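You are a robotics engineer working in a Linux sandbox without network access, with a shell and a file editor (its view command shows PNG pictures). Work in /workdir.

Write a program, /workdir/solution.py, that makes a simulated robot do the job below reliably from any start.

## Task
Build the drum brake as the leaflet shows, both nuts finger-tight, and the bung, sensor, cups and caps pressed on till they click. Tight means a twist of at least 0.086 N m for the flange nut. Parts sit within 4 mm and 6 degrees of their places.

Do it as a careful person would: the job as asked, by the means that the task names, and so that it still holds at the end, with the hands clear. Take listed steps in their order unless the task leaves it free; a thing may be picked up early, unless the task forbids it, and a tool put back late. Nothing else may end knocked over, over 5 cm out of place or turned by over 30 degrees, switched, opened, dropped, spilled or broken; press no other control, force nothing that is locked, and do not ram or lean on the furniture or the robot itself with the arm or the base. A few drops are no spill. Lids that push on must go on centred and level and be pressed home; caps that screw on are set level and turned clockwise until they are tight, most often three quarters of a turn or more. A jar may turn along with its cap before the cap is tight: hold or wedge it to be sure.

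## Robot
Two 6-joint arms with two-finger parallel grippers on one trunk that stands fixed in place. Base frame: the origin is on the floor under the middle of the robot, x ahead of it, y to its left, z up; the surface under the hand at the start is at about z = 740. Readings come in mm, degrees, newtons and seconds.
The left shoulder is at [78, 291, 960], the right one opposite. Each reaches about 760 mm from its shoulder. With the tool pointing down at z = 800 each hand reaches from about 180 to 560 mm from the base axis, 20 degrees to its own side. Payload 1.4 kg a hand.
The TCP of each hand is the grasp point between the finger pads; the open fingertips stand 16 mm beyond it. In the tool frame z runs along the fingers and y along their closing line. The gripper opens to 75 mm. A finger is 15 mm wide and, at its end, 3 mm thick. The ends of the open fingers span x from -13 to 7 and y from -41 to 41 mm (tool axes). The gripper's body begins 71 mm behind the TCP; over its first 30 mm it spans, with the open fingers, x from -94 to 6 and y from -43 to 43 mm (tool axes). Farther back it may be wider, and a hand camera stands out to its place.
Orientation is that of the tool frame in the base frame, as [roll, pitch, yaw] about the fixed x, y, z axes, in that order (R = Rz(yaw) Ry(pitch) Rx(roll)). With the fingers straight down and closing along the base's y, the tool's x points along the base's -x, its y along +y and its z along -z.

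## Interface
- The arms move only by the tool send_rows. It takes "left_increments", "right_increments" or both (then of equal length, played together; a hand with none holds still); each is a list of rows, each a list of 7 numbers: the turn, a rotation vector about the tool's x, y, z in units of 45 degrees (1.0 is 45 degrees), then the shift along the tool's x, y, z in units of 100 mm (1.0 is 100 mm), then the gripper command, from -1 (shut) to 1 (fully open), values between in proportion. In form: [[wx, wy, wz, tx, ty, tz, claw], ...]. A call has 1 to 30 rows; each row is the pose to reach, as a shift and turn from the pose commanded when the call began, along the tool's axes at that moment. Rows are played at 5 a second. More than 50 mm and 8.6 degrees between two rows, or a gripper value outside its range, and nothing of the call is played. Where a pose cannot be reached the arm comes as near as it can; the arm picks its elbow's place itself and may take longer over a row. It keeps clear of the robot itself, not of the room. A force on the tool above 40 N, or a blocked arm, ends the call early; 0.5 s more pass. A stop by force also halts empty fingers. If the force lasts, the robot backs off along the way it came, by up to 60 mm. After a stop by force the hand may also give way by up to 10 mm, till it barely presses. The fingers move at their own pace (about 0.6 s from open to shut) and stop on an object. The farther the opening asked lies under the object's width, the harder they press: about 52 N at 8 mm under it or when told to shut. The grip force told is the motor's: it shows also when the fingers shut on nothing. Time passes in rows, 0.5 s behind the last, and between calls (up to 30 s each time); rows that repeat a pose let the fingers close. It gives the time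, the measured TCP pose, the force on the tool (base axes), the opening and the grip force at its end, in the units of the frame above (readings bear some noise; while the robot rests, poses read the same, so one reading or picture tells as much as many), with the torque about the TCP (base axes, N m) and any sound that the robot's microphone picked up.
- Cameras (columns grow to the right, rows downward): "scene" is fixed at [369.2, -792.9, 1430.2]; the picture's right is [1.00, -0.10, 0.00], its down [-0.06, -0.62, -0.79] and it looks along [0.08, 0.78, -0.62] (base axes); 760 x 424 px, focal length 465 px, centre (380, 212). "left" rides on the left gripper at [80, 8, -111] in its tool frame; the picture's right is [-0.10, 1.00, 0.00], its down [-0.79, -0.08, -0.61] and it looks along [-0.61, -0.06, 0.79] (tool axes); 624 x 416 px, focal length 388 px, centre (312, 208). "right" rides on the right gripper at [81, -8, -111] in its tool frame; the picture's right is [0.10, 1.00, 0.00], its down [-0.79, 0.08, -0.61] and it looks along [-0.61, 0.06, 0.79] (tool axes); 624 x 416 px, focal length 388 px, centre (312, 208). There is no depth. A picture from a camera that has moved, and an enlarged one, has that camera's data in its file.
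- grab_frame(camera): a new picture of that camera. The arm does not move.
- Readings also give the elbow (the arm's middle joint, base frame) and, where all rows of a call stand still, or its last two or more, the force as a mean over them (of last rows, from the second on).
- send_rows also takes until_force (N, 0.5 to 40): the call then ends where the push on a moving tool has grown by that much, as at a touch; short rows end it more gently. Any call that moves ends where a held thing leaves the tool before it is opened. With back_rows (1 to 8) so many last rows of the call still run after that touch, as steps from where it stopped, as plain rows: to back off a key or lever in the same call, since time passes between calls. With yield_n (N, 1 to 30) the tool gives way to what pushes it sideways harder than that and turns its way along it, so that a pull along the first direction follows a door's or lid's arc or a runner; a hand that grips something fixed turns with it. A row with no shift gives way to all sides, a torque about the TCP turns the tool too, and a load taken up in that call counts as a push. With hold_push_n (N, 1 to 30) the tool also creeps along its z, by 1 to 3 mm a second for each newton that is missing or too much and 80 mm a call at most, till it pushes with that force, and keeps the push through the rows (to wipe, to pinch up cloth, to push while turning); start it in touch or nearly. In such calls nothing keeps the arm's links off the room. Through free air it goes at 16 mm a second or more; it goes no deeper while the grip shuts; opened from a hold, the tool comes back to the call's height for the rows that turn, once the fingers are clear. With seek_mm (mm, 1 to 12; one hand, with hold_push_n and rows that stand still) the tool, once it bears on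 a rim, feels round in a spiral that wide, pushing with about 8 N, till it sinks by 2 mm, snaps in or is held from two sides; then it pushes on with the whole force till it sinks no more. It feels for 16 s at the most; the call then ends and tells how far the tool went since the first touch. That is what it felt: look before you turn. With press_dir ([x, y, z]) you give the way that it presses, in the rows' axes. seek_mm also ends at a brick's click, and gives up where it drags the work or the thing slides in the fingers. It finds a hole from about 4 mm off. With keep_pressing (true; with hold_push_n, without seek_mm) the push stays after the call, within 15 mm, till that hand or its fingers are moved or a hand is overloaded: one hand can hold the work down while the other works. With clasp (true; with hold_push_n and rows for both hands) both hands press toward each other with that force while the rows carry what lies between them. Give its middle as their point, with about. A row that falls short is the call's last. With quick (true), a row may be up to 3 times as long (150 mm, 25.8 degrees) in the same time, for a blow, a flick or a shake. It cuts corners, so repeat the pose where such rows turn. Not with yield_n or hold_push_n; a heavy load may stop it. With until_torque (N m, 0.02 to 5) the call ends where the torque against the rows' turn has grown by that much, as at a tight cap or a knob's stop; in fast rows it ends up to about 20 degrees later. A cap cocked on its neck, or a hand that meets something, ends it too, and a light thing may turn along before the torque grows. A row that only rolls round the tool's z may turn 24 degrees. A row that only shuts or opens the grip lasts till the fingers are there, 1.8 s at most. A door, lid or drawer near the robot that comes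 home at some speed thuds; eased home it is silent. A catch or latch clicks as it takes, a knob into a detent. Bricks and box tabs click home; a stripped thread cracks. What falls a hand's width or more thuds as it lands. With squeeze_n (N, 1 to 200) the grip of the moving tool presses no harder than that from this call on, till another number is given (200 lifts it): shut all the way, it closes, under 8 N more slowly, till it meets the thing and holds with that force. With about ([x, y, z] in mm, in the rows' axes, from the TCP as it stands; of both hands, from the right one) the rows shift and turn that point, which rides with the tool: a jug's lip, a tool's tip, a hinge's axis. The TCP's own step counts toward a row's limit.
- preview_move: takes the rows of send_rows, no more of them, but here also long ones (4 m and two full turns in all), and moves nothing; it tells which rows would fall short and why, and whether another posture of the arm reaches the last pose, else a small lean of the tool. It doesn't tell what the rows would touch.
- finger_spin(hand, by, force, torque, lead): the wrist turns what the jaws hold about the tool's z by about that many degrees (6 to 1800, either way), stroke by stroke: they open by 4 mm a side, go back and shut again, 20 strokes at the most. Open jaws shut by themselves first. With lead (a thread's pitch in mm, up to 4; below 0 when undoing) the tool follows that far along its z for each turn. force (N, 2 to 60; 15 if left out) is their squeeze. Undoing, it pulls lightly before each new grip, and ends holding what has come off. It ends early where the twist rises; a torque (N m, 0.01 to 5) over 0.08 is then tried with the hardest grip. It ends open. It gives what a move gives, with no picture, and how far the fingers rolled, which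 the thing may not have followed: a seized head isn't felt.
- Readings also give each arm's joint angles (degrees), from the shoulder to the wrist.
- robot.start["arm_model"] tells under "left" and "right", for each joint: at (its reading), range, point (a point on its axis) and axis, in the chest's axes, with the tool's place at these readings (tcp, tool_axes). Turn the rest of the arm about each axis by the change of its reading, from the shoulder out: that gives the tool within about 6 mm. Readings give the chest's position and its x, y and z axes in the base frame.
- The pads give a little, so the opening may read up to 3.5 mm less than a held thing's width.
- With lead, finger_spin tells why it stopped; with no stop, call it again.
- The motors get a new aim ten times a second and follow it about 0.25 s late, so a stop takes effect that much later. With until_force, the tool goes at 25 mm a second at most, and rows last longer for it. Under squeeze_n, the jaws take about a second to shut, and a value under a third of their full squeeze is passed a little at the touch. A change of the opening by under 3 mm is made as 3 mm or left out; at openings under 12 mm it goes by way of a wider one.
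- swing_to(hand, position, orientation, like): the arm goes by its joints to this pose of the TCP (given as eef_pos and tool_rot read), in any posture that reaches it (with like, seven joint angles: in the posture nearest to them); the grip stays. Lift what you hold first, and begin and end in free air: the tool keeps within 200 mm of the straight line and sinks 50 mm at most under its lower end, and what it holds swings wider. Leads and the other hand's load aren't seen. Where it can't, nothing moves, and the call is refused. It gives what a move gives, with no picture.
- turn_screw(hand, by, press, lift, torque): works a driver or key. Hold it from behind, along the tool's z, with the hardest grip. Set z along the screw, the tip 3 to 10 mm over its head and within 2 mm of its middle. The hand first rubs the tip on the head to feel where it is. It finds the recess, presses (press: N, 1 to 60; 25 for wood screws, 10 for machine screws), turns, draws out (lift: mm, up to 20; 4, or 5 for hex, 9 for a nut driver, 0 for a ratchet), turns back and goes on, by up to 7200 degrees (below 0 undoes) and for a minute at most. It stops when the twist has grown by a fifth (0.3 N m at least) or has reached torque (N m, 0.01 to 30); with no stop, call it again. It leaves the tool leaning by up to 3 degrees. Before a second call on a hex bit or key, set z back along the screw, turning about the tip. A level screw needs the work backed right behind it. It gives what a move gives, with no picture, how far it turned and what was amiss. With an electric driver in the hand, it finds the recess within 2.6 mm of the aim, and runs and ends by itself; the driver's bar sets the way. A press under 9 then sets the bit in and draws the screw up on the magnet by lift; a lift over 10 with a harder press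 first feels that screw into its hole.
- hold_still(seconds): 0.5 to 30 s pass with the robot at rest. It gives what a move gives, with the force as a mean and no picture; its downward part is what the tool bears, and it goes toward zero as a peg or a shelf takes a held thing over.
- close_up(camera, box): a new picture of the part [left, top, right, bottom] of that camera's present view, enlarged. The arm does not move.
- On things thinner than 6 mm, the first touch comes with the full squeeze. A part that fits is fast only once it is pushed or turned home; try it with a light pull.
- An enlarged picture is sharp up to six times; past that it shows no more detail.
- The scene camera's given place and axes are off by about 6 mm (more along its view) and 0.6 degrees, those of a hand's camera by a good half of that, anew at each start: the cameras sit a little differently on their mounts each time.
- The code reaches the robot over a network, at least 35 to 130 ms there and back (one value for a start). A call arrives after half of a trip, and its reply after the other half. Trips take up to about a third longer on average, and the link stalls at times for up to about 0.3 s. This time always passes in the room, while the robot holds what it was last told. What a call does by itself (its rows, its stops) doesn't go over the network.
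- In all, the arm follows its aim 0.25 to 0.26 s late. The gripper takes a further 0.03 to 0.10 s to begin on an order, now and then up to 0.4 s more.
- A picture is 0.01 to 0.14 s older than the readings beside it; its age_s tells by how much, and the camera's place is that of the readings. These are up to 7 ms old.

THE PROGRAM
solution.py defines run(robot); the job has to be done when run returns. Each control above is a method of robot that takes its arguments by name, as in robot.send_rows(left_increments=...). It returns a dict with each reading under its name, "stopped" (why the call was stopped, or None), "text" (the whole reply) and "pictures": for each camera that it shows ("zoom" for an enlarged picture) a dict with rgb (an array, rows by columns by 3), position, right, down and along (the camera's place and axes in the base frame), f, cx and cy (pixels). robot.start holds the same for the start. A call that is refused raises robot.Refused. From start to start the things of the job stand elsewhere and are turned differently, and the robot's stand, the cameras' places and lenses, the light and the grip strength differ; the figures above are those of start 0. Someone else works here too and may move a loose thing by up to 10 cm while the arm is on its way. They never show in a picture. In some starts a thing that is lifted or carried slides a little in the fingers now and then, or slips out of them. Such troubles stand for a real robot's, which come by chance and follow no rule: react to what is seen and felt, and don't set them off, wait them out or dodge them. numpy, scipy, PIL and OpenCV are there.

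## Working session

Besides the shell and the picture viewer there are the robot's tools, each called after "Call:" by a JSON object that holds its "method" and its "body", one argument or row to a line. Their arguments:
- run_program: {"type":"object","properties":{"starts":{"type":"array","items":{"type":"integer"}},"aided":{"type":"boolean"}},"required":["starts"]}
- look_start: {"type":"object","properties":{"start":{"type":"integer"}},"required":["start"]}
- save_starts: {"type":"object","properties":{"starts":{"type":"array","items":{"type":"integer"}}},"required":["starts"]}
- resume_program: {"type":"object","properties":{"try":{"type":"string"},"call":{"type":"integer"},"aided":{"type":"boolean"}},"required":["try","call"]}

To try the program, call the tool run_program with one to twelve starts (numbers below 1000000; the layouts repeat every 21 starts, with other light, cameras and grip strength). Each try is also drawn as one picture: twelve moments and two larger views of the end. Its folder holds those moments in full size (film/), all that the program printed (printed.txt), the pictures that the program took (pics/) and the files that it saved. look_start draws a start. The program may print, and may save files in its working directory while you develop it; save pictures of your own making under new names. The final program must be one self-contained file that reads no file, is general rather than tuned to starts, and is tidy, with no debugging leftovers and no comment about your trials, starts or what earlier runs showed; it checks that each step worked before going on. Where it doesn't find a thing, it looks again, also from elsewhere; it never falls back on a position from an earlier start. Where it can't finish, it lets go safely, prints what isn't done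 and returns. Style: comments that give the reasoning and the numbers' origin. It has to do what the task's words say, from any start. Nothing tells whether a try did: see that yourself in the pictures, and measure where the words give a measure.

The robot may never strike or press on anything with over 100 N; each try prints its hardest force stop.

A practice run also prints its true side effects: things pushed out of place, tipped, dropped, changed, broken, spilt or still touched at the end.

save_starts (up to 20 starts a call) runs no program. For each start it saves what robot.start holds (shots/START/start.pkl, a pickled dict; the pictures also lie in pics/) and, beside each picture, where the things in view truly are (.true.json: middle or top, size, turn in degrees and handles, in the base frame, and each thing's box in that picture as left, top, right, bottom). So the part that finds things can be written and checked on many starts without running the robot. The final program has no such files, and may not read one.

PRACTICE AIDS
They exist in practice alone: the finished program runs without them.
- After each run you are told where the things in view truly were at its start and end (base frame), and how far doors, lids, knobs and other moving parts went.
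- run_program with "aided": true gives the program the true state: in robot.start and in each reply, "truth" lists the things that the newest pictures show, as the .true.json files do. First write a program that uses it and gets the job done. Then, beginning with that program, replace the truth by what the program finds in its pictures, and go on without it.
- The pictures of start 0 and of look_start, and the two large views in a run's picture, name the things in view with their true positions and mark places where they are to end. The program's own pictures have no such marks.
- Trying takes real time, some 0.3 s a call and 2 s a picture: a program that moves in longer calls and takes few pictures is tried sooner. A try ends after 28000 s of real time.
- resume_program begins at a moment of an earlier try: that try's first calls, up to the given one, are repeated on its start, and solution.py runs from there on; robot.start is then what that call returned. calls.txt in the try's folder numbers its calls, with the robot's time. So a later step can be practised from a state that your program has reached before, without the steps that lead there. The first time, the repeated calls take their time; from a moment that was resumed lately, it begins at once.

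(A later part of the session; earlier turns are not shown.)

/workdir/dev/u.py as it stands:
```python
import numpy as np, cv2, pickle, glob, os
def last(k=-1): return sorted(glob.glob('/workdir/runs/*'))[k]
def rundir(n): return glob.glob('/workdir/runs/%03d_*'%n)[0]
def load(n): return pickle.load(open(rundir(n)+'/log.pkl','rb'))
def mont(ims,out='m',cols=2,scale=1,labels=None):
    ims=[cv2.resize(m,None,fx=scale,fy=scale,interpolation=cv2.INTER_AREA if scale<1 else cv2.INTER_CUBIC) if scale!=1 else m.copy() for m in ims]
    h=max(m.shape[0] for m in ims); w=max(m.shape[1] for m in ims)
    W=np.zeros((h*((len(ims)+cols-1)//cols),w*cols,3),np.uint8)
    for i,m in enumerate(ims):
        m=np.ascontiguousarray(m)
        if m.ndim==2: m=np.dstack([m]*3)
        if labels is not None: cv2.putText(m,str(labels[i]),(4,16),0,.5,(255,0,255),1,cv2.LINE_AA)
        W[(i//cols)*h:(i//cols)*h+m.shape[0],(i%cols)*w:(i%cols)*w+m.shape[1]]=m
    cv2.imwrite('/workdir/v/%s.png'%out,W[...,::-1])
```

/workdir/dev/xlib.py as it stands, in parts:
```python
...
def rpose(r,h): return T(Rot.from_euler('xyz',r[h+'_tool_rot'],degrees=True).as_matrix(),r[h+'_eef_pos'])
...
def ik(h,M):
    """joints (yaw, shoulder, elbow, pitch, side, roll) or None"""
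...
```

View /workdir/start0/pics/000_scene.png

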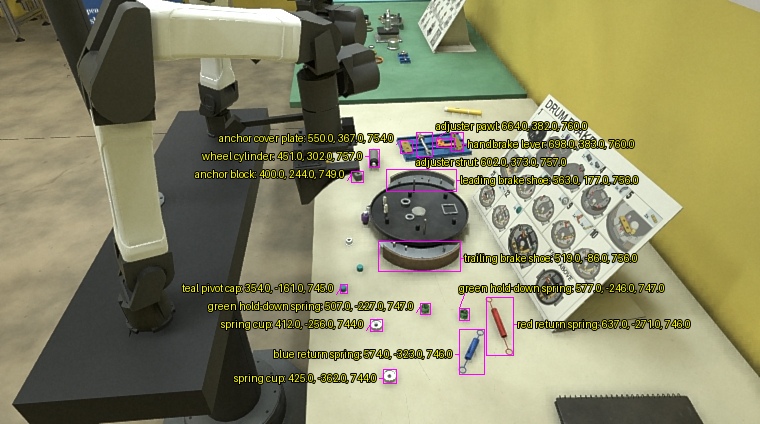

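```bash
cd /workdir; python3 - <<'E'
import json,pickle,glob
d=json.load(open(glob.glob('shots/0/pics/*scene*.true.json')[0])) if glob.glob('shots/0/pics/*scene*.true.json') else None
print(glob.glob('shots/0/*'),glob.glob('shots/0/pics/*'))
print(json.dumps(d)[:1500])
s=pickle.load(open('shots/0/start.pkl','rb')); print(s.keys()); print(s['pictures']['left'].keys()); print(s['text'][:1500])
E
ls runs/003_start9/pics | head -50; cat runs/010_start9/calls.txt | head; tail -40 runs/010_start9/printed.txt; cat dev/e6.py
```

```text
['shots/0/start.pkl', 'shots/0/pics'] ['shots/0/pics/000_scene.png', 'shots/0/pics/000_left.json', 'shots/0/pics/000_left.png', 'shots/0/pics/000_scene.json', 'shots/0/pics/000_scene.true.json', 'shots/0/pics/000_right.true.json', 'shots/0/pics/000_right.png', 'shots/0/pics/000_left.true.json', 'shots/0/pics/000_right.json']
{"time_s": 0.0, "things": [{"name": "wheel cylinder", "centre": [451.0, 302.0, 757.0], "size": [76.0, 27.0, 34.0], "yaw": -94.0, "tilt": 0, "foot_top_z": [740.0, 774.0], "box": [369, 149, 379, 167]}, {"name": "anchor block", "centre": [400.0, 244.0, 749.0], "size": [48.0, 20.0, 18.0], "yaw": -72.0, "tilt": 0, "foot_top_z": [740.0, 758.0], "box": [351, 171, 363, 182]}, {"name": "anchor cover plate", "centre": [550.0, 367.0, 754.0], "size": [68.0, 22.0, 3.0], "yaw": -84.0, "tilt": 0, "foot_top_z": [753.0, 756.0], "box": [400, 140, 412, 153]}, {"name": "leading brake shoe", "centre": [563.0, 177.0, 756.0], "size": [75.0, 176.0, 33.0], "yaw": -100.0, "tilt": 0, "foot_top_z": [740.0, 773.0], "box": [386, 169, 456, 191]}, {"name": "green hold-down spring", "centre": [507.0, -227.0, 747.0], "size": [17.0, 17.0, 14.0], "yaw": -55.0, "tilt": 0, "foot_top_z": [740.0, 754.0], "box": [420, 303, 430, 314]}, {"name": "trailing brake shoe",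 "centre": [519.0, -86.0, 756.0], "size": [75.0, 176.0, 33.0], "yaw": -95.0, "tilt": 0, "foot_top_z": [740.0, 773.0], "box": [378, 241, 460, 271]}, {"name": "green hold-down spring", "centre": [577.0, -246.0, 747.0], "size": [17.0, 17.0, 14.0], "yaw": -95.0, "tilt": 0, "foot_top_z": [740.0, 754.0], "box": [459, 308, 469, 320]}, {"name": "handbrake lever", "centre": [698.0, 383.0, 760.0], "size": [31.0, 104.0, 15.0], "yaw": 6.0, "tilt": 0, "foot_top_z": [753.0, 768.0], "box": [451, 132, 463, 151]}, {"name": "adjuster pawl", "centre": [664.0, 382.0, 760.0],
dict_keys(['stopped', 'text', 'time_s', 'left_eef_pos', 'left_tool_rot', 'left_force', 'left_ft_torque', 'left_width', 'left_grasp_force', 'left_joint angles', 'left_elbow', 'right_eef_pos', 'right_tool_rot', 'right_force', 'right_ft_torque', 'right_width', 'right_grasp_force', 'right_joint angles', 'right_elbow', 'chest position', 'chest axes', 'pictures', 'arm_model'])
dict_keys(['position', 'right', 'down', 'along', 'f', 'cx', 'cy', 'age_s', 'rgb'])
time_s: 0.0
left_eef_pos: [296.6, 152.4, 984.9]
left_tool_rot: [-179.7, -0.1, 179.7]
left_force: [0.2, 0.1, 0.1]
left_ft_torque: [-0.03, 0.0, 0.05]
left_width: 74.9
left_grasp_force: 0.1
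left_joint angles: [27.6, 9.8, 0.0, 92.8, 77.3, 89.7, 27.3]
left_elbow: [118.0, 270.1, 1220.0]
right_eef_pos: [301.4, -142.6, 985.0]
right_tool_rot: [179.7, -0.1, -179.7]
right_force: [-0.3, -0.2, 0.0]
right_ft_torque: [0.0, -0.01, 0.02]
right_width: 74.9
right_grasp_force: 0.0
right_joint angles: [28.7, 11.7, 0.0, 90.5, 77.7, 89.7, 28.5]
right_elbow: [123.8, -265.1, 1219.1]
chest position: [0.1, 0.0, 960.0]
chest axes: [[1.0, 0.0, 0.0], [0.0, 1.0, 0.0], [0.0, 0.0, 1.0]]
000_left.json
000_left.png
000_right.json
000_right.png
000_scene.json
000_scene.png
001_zoom.json
001_zoom.png
002_zoom.json
002_zoom.png
003_zoom.json
003_zoom.png
004_zoom.json
004_zoom.png
005_zoom.json
005_zoom.png
006_zoom.json
006_zoom.png
007_zoom.json
007_zoom.png
008_zoom.json
008_zoom.png
009_zoom.json
009_zoom.png
010_zoom.json
010_zoom.png
011_zoom.json
011_zoom.png
012_zoom.json
012_zoom.png
1 1.8 s send_rows
2 3.9 s send_rows
3 4.7 s send_rows
4 4.7 s grab_frame
5 5.5 s send_rows
6 5.5 s grab_frame
7 6.3 s send_rows
8 6.3 s grab_frame
9 7.1 s send_rows
10 7.1 s grab_frame
1798274130.2515826 1798274235.964575
Traceback (most recent call last):
  File "solution.py", line 109, in run
    x.rows(h,[fk(h,q+rng.normal(0,12,6)*s)],tag='r')
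    ~~~~~~^^^^^^^^^^^^^^^^^^^^^^^^^^^^^^^^^^^^^^^^^^
  File "solution.py", line 60, in rows
    r=s.robot.send_rows(**{h+'_increments':[[float(v) for v in o] for o in out]},**kw)
Refused: row 1 steps farther than a row can; nothing moved
def run(robot):
    x=X(robot); t0=time.time()
    try:
        x.jgo('right',T(tool(0),(330,-330,950))); h='left'
        M=T(tool(-30,20),(520,60,850)); x.jgo(h,M); q=ik(h,M)[0]
        s=np.array([.1,.12,.2,.2,.2,.2])
        for k in list(range(0,11))+list(range(9,-11,-1))+list(range(-9,1)):
            x.rows(h,[fk(h,q+k*s)],tag='s'); x.pic(h,tag='step')
        rng=np.random.default_rng(0)
        for k in range(25):
            x.rows(h,[fk(h,q+rng.normal(0,4,6)*s)],tag='r'); x.pic(h,tag='step')
        for k in range(3):
            x.rows(h,[fk(h,q+rng.normal(0,12,6)*s)],tag='r')
            for i in range(3): x.rec('h',robot.hold_still(seconds=1))
    finally: x.save(); print(t0,time.time())
```

View /workdir/start0/pics/000_left.png

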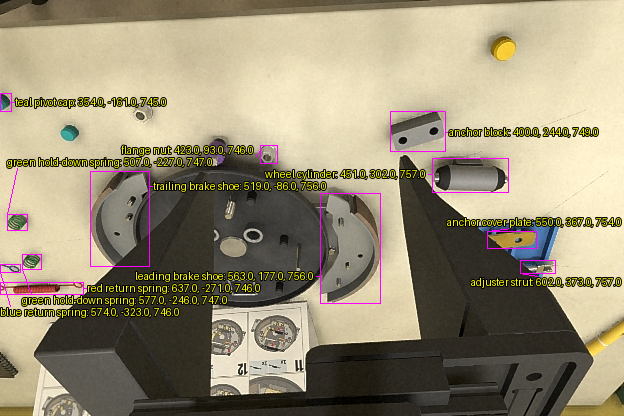

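```bash
cd /workdir/dev; python3 - <<'E'
from k2 import *
for d in ('010_start2','010_start9','007_start4'):
    L=pickle.load(open('../runs/%s/log.pkl'%d,'rb'))['log']
    print(d,len(L))
    prev=None
    for r in L[1:46]:
        if 'left_eef_pos' not in r: continue
        h='left'
        qc=ik(h,r['cmd'][h])[0]; qr=ik(h,rpose(r,h))[0]
        if prev is not None and (d!='010_start9'): print(r['tag'],np.round(qc-prev,2),np.round(qc-qr,2),np.round(r['cmd'][h][:3,3]-r[h+'_eef_pos'],1),r[h+'_force'])
        prev=qc
    print(L[5]['text']); print(L[5]['left_eef_pos'],L[5]['left_tool_rot'],L[5]['left_joint angles'])
E
```

```text
010_start2 76
s [-0.  0.  0. -0.  0.  0.] [-0.39  0.45 -0.36 -0.2   0.1   0.55] [-0.2 -4.  -2. ] [-0.8, -0.3, 0.5]
s [0.1  0.12 0.2  0.2  0.2  0.2 ] [-0.37  0.35 -0.32  0.08  0.34  0.65] [-0.9 -2.8 -1.5] [-2.0, 2.0, -0.6]
s [0.1  0.12 0.2  0.2  0.2  0.2 ] [-0.23  0.22 -0.19  0.12  0.17  0.72] [-1.  -1.9 -1.1] [1.1, -0.8, 1.7]
s [0.1  0.12 0.2  0.2  0.2  0.2 ] [-0.17  0.35 -0.55  0.27  0.36  0.4 ] [ 0.4 -1.  -0.4] [2.3, -0.8, 0.9]
s [0.1  0.12 0.2  0.2  0.2  0.2 ] [-0.09  0.01  0.21  0.08  0.33  0.53] [-1.4  0.4 -1.1] [0.0, 0.3, 0.7]
s [0.1  0.12 0.2  0.2  0.2  0.2 ] [ 0.1   0.19 -0.86  0.59  0.12  0.18] [1.7 0.4 2.2] [2.6, -1.8, -1.1]
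s [0.1  0.12 0.2  0.2  0.2  0.2 ] [-0.03  0.31 -0.59  0.53  0.09  0.31] [-0.1 -0.2 -0. ] [-4.5, 2.6, -0.4]
s [0.1  0.12 0.2  0.2  0.2  0.2 ] [-0.05  0.39 -0.67  0.45  0.23  0.34] [ 0.5 -0.3 -0.3] [-3.9, 2.1, -0.4]
s [0.1  0.12 0.2  0.2  0.2  0.2 ] [-0.    0.46 -0.77  0.5   0.15  0.31] [ 0.7 -0.2 -0.4] [-3.8, 1.2, -0.6]
s [0.1  0.12 0.2  0.2  0.2  0.2 ] [-0.05  0.23 -0.03  0.02 -0.    0.37] [-0.7 -0.4 -1.8] [-4.7, 2.5, -0.1]
s [0.1  0.12 0.2  0.2  0.2  0.2 ] [ 0.1   0.08  0.19 -0.14 -0.08  0.33] [-0.3  0.6 -1.6] [-3.5, 1.5, 0.4]
s [-0.1  -0.12 -0.2  -0.2  -0.2  -0.2 ] [ 0.09  0.06 -0.2  -0.06 -0.12 -0.06] [ 1.2 -0.   0.4] [-2.6, 1.2, -1.2]
s [-0.1  -0.12 -0.2  -0.2  -0.2  -0.2 ] [ 0.04  0.01 -0.18  0.16 -0.   -0.21] [0.4 0.3 0.8] [-1.9, 0.2, -0.3]
s [-0.1  -0.12 -0.2  -0.2  -0.2  -0.2 ] [ 0.1  -0.23  0.32 -0.22 -0.26 -0.27] [0.  0.3 0.5] [2.0, -1.2, 0.0]
s [-0.1  -0.12 -0.2  -0.2  -0.2  -0.2 ] [-0.05 -0.28  0.19 -0.27 -0.14 -0.43] [ 0.5 -0.8  1.6] [0.9, -0.4, -1.2]
s [-0.1  -0.12 -0.2  -0.2  -0.2  -0.2 ] [ 0.07 -0.05 -0.41  0.28 -0.31 -0.55] [ 0.9 -0.3  2.2] [4.1, -2.0, -0.6]
s [-0.1  -0.12 -0.2  -0.2  -0.2  -0.2 ] [ 0.01 -0.2  -0.    0.11 -0.25 -0.61] [-0.1 -0.1  1.7] [2.8, -1.2, 0.0]
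s [-0.1  -0.12 -0.2  -0.2  -0.2  -0.2 ] [ 0.03 -0.47  0.73 -0.37 -0.36 -0.54] [-1.   0.2  0.7] [-2.6, 1.3, -0.4]
s [-0.1  -0.12 -0.2  -0.2  -0.2  -0.2 ] [-0.04 -0.37  0.34 -0.12 -0.26 -0.49] [-0.7 -0.5  1.5] [2.9, -1.5, -0.2]
s [-0.1  -0.12 -0.2  -0.2  -0.2  -0.2 ] [-0.07 -0.16 -0.13  0.02 -0.21 -0.29] [ 0.3 -1.3  2. ] [3.9, -1.3, -0.5]
s [-0.1  -0.12 -0.2  -0.2  -0.2  -0.2 ] [-0.03 -0.3   0.45 -0.34 -0.2  -0.25] [-0.4 -0.5  0.6] [4.4, -1.2, -0.3]
s [-0.1  -0.12 -0.2  -0.2  -0.2  -0.2 ] [ 0.07 -0.1  -0.07 -0.04 -0.18 -0.46] [0.9 0.1 1.3] [4.5, -1.5, -0.7]
s [-0.1  -0.12 -0.2  -0.2  -0.2  -0.2 ] [ 0.02 -0.23  0.39 -0.3  -0.33 -0.34] [-0.4 -0.4  0.2] [3.4, -1.8, -0.6]
s [-0.1  -0.12 -0.2  -0.2  -0.2  -0.2 ] [-0.11 -0.36  0.45 -0.47 -0.21 -0.51] [-0.1 -1.3  1.2] [-0.3, 0.6, -0.6]
s [-0.1  -0.12 -0.2  -0.2  -0.2  -0.2 ] [-0.13 -0.4   0.45 -0.56 -0.16 -0.14] [ 0.1 -1.9  1.7] [1.7, -0.9, -0.4]
s [-0.1  -0.12 -0.2  -0.2  -0.2  -0.2 ] [-0.06  0.11 -0.69  0.35 -0.31 -0.34] [ 0.8 -1.8  2.4] [0.0, 1.3, -0.7]
s [-0.1  -0.12 -0.2  -0.2  -0.2  -0.2 ] [-0.11  0.06 -0.56  0.23 -0.23 -0.41] [ 0.7 -1.9  2.2] [5.1, -1.7, -0.1]
s [-0.1  -0.12 -0.2  -0.2  -0.2  -0.2 ] [-0.15  0.27 -0.76  0.27  0.02 -0.12] [ 1.1 -2.   1.3] [3.5, -2.0, 0.1]
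s [-0.1  -0.12 -0.2  -0.2  -0.2  -0.2 ] [-0.05  0.06 -0.05 -0.14 -0.2  -0.25] [ 0.2 -1.1 -0.1] [0.7, -0.3, 0.1]
s [-0.1  -0.12 -0.2  -0.2  -0.2  -0.2 ] [-0.13  0.15 -0.83  0.31 -0.05 -0.38] [ 1.5 -2.   2.9] [4.4, -1.7, 0.8]
s [-0.1  -0.12 -0.2  -0.2  -0.2  -0.2 ] [ 0.02  0.14 -0.81  0.39 -0.39 -0.56] [ 1.4 -1.3  2.8] [-1.3, 1.3, -0.8]
s [0.1  0.12 0.2  0.2  0.2  0.2 ] [-0.18  0.23 -0.99  0.68 -0.04  0.01] [ 0.3 -2.2  2.6] [-1.5, 0.9, -0.2]
s [0.1  0.12 0.2  0.2  0.2  0.2 ] [-0.2   0.22 -0.3   0.31  0.25  0.24] [-0.9 -1.  -0.7] [-2.6, 2.2, -0.6]
s [0.1  0.12 0.2  0.2  0.2  0.2 ] [ 0.    0.27 -0.32  0.42  0.04  0.27] [-0.7  0.3 -1.2] [0.5, 0.7, 1.5]
s [0.1  0.12 0.2  0.2  0.2  0.2 ] [-0.07  0.37 -0.78  0.71  0.31  0.28] [0.  0.  0.2] [-4.0, 2.9, -0.1]
s [0.1  0.12 0.2  0.2  0.2  0.2 ] [ 0.03  0.49 -0.88  0.74  0.16  0.21] [ 0.4  0.4 -0.3] [2.6, -1.0, 0.5]
s [0.1  0.12 0.2  0.2  0.2  0.2 ] [ 0.05  0.22 -0.17  0.34 -0.02  0.31] [-0.8  0.6 -1.3] [-4.0, 2.4, -0.3]
s [0.1  0.12 0.2  0.2  0.2  0.2 ] [-0.02  0.09  0.1  -0.09  0.14  0.32] [-0.2  0.2 -1.3] [0.2, -1.0, -0.2]
s [0.1  0.12 0.2  0.2  0.2  0.2 ] [-0.04  0.11 -0.03  0.04  0.32  0.55] [-0.2  0.3 -0.9] [-0.7, 0.3, -0.2]
s [0.1  0.12 0.2  0.2  0.2  0.2 ] [ 0.08  0.21 -0.01  0.07 -0.02  0.18] [-0.3  0.8 -1.9] [1.4, 0.4, 0.1]
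s [0.1  0.12 0.2  0.2  0.2  0.2 ] [-0.12  0.37 -0.47  0.39  0.26  0.39] [-0.4 -0.5 -1.1] [3.1, -2.0, 0.1]
r [ 0.05 -0.06  0.51  0.08 -0.43  0.29] [-0.1   0.28 -0.53  0.17 -0.07  0.25] [ 0.5 -1.8  0.1] [-3.6, 1.5, -0.7]
r [ 0.47  0.52 -1.08 -1.1  -0.07 -0.26] [-0.12  0.52 -0.54 -0.01 -0.04  0.06] [ 0.9 -1.9 -1.7] [-4.1, 1.7, -0.4]
r [-1.45 -0.56 -0.43  0.43  0.06 -0.29] [-0.25  0.06 -0.63  0.36 -0.03 -0.17] [ 0.1 -2.6  2.4] [0.6, -0.6, -1.9]
time_s: 8.9
left_eef_pos: [516.0, 67.4, 843.9]
left_tool_rot: [179.9, 18.5, 150.7]
left_force: [2.3, -0.8, 0.9]
left_ft_torque: [-0.02, 0.0, -0.03]
left_width: 75.1
left_grasp_force: 0.1
left_joint angles: [27.0, 51.9, 0.0, 60.3, 49.2, 89.4, -2.1]
left_elbow: [263.0, 197.0, 1123.1]
right_eef_pos: [328.0, -331.0, 949.5]
right_tool_rot: [-179.8, -0.4, 179.7]
right_force: [1.0, 0.7, 0.8]
right_ft_torque: [-0.06, 0.0, 0.03]
right_width: 75.1
right_grasp_force: 0.0
right_joint angles: [-5.6, 9.7, 0.0, 101.0, 69.6, 90.2, -5.4]
right_elbow: [124.1, -305.9, 1220.1]
left joints allow a turn about the tool's z of: [120.0, -120.0]
chest position: [0.1, -0.0, 960.1]
chest axes: [[1.0, 0.0, 0.0], [0.0, 1.0, 0.0], [0.0, 0.0, 1.0]]
[516.0, 67.4, 843.9] [179.9, 18.5, 150.7] [27.0, 51.9, 0.0, 60.3, 49.2, 89.4, -2.1]
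010_start9 76
time_s: 7.1
left_eef_pos: [515.9, 66.3, 844.0]
left_tool_rot: [-180.0, 18.5, 150.9]
left_force: [3.0, -0.8, 0.2]
left_ft_torque: [-0.02, 0.0, -0.07]
left_width: 74.9
left_grasp_force: 0.1
left_joint angles: [27.1, 52.0, 0.0, 60.1, 49.3, 89.4, -1.9]
left_elbow: [262.9, 195.9, 1122.1]
right_eef_pos: [329.9, -330.6, 950.7]
right_tool_rot: [-179.8, 0.0, 179.6]
right_force: [1.2, 0.4, 0.4]
right_ft_torque: [-0.02, 0.01, -0.02]
right_width: 74.9
right_grasp_force: 0.1
right_joint angles: [-5.5, 9.7, 0.0, 100.7, 69.5, 90.2, -5.1]
right_elbow: [124.3, -306.0, 1220.0]
left joints allow a turn about the tool's z of: [120.0, -120.0]
chest position: [-0.0, 0.0, 960.1]
chest axes: [[1.0, 0.0, 0.0], [0.0, 1.0, 0.0], [0.0, 0.0, 1.0]]
[515.9, 66.3, 844.0] [-180.0, 18.5, 150.9] [27.1, 52.0, 0.0, 60.1, 49.3, 89.4, -1.9]
007_start4 69
 [0. 0. 0. 0. 0. 0.] [ 0.26  0.21 -0.01  0.01 -0.08 -0.56] [-0.3  1.4 -0.9] [-0.6, -0.2, -0.1]
 [0. 0. 0. 0. 0. 0.] [ 0.36  0.03  0.01 -0.03 -0.1  -0.26] [-0.1  1.6 -0.2] [-0.9, -0.1, 0.5]
 [0. 0. 0. 0. 0. 0.] [ 0.31 -0.08  0.01 -0.02 -0.11 -0.21] [0.  1.3 0.3] [-0.8, 0.0, 0.3]
 [0. 0. 0. 0. 0. 0.] [ 0.37 -0.14  0.13 -0.08 -0.11 -0.27] [-0.4  1.6  0.1] [-1.5, 0.9, -0.8]
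 [0. 0. 0. 0. 0. 0.] [ 0.34 -0.28  0.33 -0.14 -0.11 -0.24] [-1.1  1.4  0. ] [-1.7, 0.2, -0.6]
 [0. 0. 0. 0. 0. 0.] [ 0.32 -0.28  0.28 -0.09 -0.11 -0.22] [-1.   1.3  0.2] [0.3, 0.2, 0.3]
 [0. 0. 0. 0. 0. 0.] [ 0.32 -0.26  0.24 -0.06 -0.11 -0.22] [-0.9  1.3  0.3] [-0.1, 0.0, 1.2]
 [0. 0. 0. 0. 0. 0.] [ 0.3  -0.24  0.23 -0.08 -0.11 -0.2 ] [-0.8  1.2  0.2] [-1.3, -1.0, -0.1]
 [0. 0. 0. 0. 0. 0.] [ 0.3  -0.24  0.23 -0.08 -0.11 -0.2 ] [-0.8  1.2  0.2] [-0.1, 1.1, 1.5]
 [0. 0. 0. 0. 0. 0.] [ 0.3  -0.24  0.23 -0.08 -0.11 -0.2 ] [-0.8  1.2  0.2] [-0.4, -0.5, 0.6]
 [0. 0. 0. 0. 0. 0.] [ 0.28 -0.24  0.23 -0.08 -0.11 -0.18] [-0.8  1.1  0.2] [0.2, -0.7, 0.3]
 [-35.06  14.47 -19.68   5.21   0.    35.06] [-0.02 -0.17  0.08  0.37  0.3   0.32] [-1.2  1.3  0.8] [0.2, -0.5, 0.4]
 [ -6.58   0.49  -0.73   0.24   0.   -53.42] [-0.1   0.02  0.01  0.16  0.08 -0.3 ] [-0.6  0.2  0. ] [-1.1, 0.5, 0.8]
 [ 10.28  -8.46  12.01  -3.55   0.   109.72] [ 0.04 -0.15 -0.12  0.15  0.19  0.26] [0.7 0.5 1.2] [1.3, -1.4, -0.1]
 [ 31.36  -8.83  -0.45   9.27   0.   -91.36] [-0.19 -0.06 -0.07  0.14 -0.1  -0.01] [-0.1 -1.2  0.6] [-1.6, -0.4, -2.1]
 [0. 0. 0. 0. 0. 0.] [-0.17 -0.04 -0.    0.15 -0.09 -0.03] [-0.5 -1.1  0.3] [-1.0, 0.1, -0.4]
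 [0. 0. 0. 0. 0. 0.] [-0.17 -0.06  0.04  0.13 -0.09 -0.03] [-0.6 -1.1  0.2] [-0.2, -1.2, -0.3]
 [0. 0. 0. 0. 0. 0.] [-0.19  0.01 -0.    0.2  -0.08  0.09] [-0.7 -1.3  0.1] [-0.8, 0.2, -0.3]
 [0. 0. 0. 0. 0. 0.] [-0.19  0.01 -0.    0.2  -0.08  0.09] [-0.7 -1.3  0.1] [0.2, 0.8, 0.0]
 [0. 0. 0. 0. 0. 0.] [-0.19  0.01 -0.    0.2  -0.08  0.09] [-0.7 -1.3  0.1] [-1.1, -0.3, -0.5]
 [0. 0. 0. 0. 0. 0.] [-0.19  0.01 -0.    0.2  -0.08  0.09] [-0.7 -1.3  0.1] [-0.2, 0.0, 0.3]
 [0. 0. 0. 0. 0. 0.] [-0.19  0.01 -0.    0.2  -0.08  0.09] [-0.7 -1.3  0.1] [0.0, 0.7, -0.1]
 [0. 0. 0. 0. 0. 0.] [-0.19  0.01 -0.    0.2  -0.08  0.09] [-0.7 -1.3  0.1] [-0.1, -1.2, 0.4]
 [0. 0. 0. 0. 0. 0.] [-0.19  0.01  0.02  0.18 -0.08  0.09] [-0.7 -1.3  0. ] [-0.6, -0.1, 0.2]
 [0. 0. 0. 0. 0. 0.] [-0.19  0.01  0.02  0.18 -0.08  0.09] [-0.7 -1.3  0. ] [0.2, 0.3, 0.3]
 [0. 0. 0. 0. 0. 0.] [-0.19  0.01  0.02  0.18 -0.08  0.09] [-0.7 -1.3  0. ] [0.6, 0.5, -0.3]
 [0. 0. 0. 0. 0. 0.] [-0.19  0.01  0.02  0.18 -0.08  0.09] [-0.7 -1.3  0. ] [-0.5, -0.6, 0.6]
 [0. 0. 0. 0. 0. 0.] [-0.22 -0.08  0.12  0.07  0.01  0.12] [-0.7 -1.2  0. ] [0.4, -0.4, -0.1]
 [0. 0. 0. 0. 0. 0.] [-0.22 -0.08  0.12  0.07  0.01  0.12] [-0.7 -1.2  0. ] [0.5, -0.4, 0.2]
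 [0. 0. 0. 0. 0. 0.] [-0.22 -0.08  0.12  0.07  0.01  0.12] [-0.7 -1.2  0. ] [-0.1, 0.0, 0.6]
away [0. 0. 0. 0. 0. 0.] [-0.22 -0.08  0.12  0.07  0.01  0.12] [-0.7 -1.2  0. ] [0.3, -0.2, 0.5]
dither00 [0. 0. 0. 0. 0. 0.] [-0.23 -0.06  0.09  0.07  0.01  0.13] [-0.6 -1.2  0. ] [-0.4, -0.3, -0.8]
away [0. 0. 0. 0. 0. 0.] [-0.23 -0.06  0.09  0.07  0.01  0.13] [-0.6 -1.2  0. ] [-0.4, 0.1, 0.3]
dither00 [0. 0. 0. 0. 0. 0.] [-0.23 -0.06  0.09  0.07  0.01  0.13] [-0.6 -1.2  0. ] [0.5, -0.3, -0.7]
away [0. 0. 0. 0. 0. 0.] [-0.23 -0.06  0.09  0.07  0.01  0.13] [-0.6 -1.2  0. ] [-0.6, 0.0, -0.1]
dither00 [0. 0. 0. 0. 0. 0.] [-0.23 -0.06  0.09  0.07  0.01  0.13] [-0.6 -1.2  0. ] [0.2, -0.1, 0.0]
away [0. 0. 0. 0. 0. 0.] [-0.23 -0.06  0.09  0.07  0.01  0.13] [-0.6 -1.2  0. ] [0.5, 0.0, -0.3]
dither00 [0. 0. 0. 0. 0. 0.] [-0.23 -0.06  0.09  0.07  0.01  0.13] [-0.6 -1.2  0. ] [0.1, 0.1, 0.5]
away [0. 0. 0. 0. 0. 0.] [-0.23 -0.06  0.09  0.07  0.01  0.13] [-0.6 -1.2  0. ] [0.1, 0.0, 0.3]
dither00 [0. 0. 0. 0. 0. 0.] [-0.23 -0.06  0.09  0.07  0.01  0.13] [-0.6 -1.2  0. ] [-0.2, 0.5, -0.6]
away [0. 0. 0. 0. 0. 0.] [-0.23 -0.06  0.09  0.07  0.01  0.13] [-0.6 -1.2  0. ] [0.4, 0.1, -0.2]
dither00 [0. 0. 0. 0. 0. 0.] [-0.23 -0.06  0.09  0.07  0.01  0.13] [-0.6 -1.2  0. ] [1.3, 0.8, 0.9]
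away [0. 0. 0. 0. 0. 0.] [-0.23 -0.06  0.09  0.07  0.01  0.13] [-0.6 -1.2  0. ] [-0.1, -0.3, 0.4]
dither30 [0. 0. 0. 0. 0. 0.] [-0.23 -0.06  0.09  0.07  0.01  0.13] [-0.6 -1.2  0. ] [-1.4, 0.8, 0.1]
time_s: 10.3
left_eef_pos: [330.4, 328.4, 899.9]
left_tool_rot: [179.9, -0.1, 179.9]
left_force: [-1.5, 0.9, -0.8]
left_mean force: [-1.68, -0.26, -0.09]
left_ft_torque: [0.02, -0.02, 0.01]
left_width: 0.0
left_grasp_force: 39.4
left_joint angles: [-5.1, 12.3, 0.0, 109.4, 58.4, 90.1, -5.2]
left_elbow: [135.9, 307.1, 1218.0]
right_eef_pos: [329.6, -330.1, 953.7]
right_tool_rot: [179.9, 0.1, -179.8]
right_force: [0.3, 0.4, 0.0]
right_mean force: [-0.38, 0.05, 0.09]
right_ft_torque: [-0.02, 0.0, 0.02]
right_width: 75.1
right_grasp_force: 0.1
right_joint angles: [-5.5, 9.6, 0.0, 100.1, 70.2, 89.9, -5.7]
right_elbow: [123.9, -305.9, 1220.0]
left joints allow a turn about the tool's z of: [120.0, -130.0]
chest position: [0.1, -0.3, 960.0]
chest axes: [[1.0, 0.0, 0.0], [0.0, 1.0, 0.0], [0.0, 0.0, 1.0]]
[330.4, 328.4, 899.9] [179.9, -0.1, 179.9] [-5.1, 12.3, 0.0, 109.4, 58.4, 90.1, -5.2]
```

```bash
cd /workdir/dev; python3 - <<'E'
import u,pickle
ims=[pickle.load(open(f'../shots/{s}/start.pkl','rb'))['pictures']['right']['rgb'] for s in range(20)]
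u.mont(ims,'a',cols=4,scale=.62,labels=list(range(20)))
E
```

```text
(no output)
```

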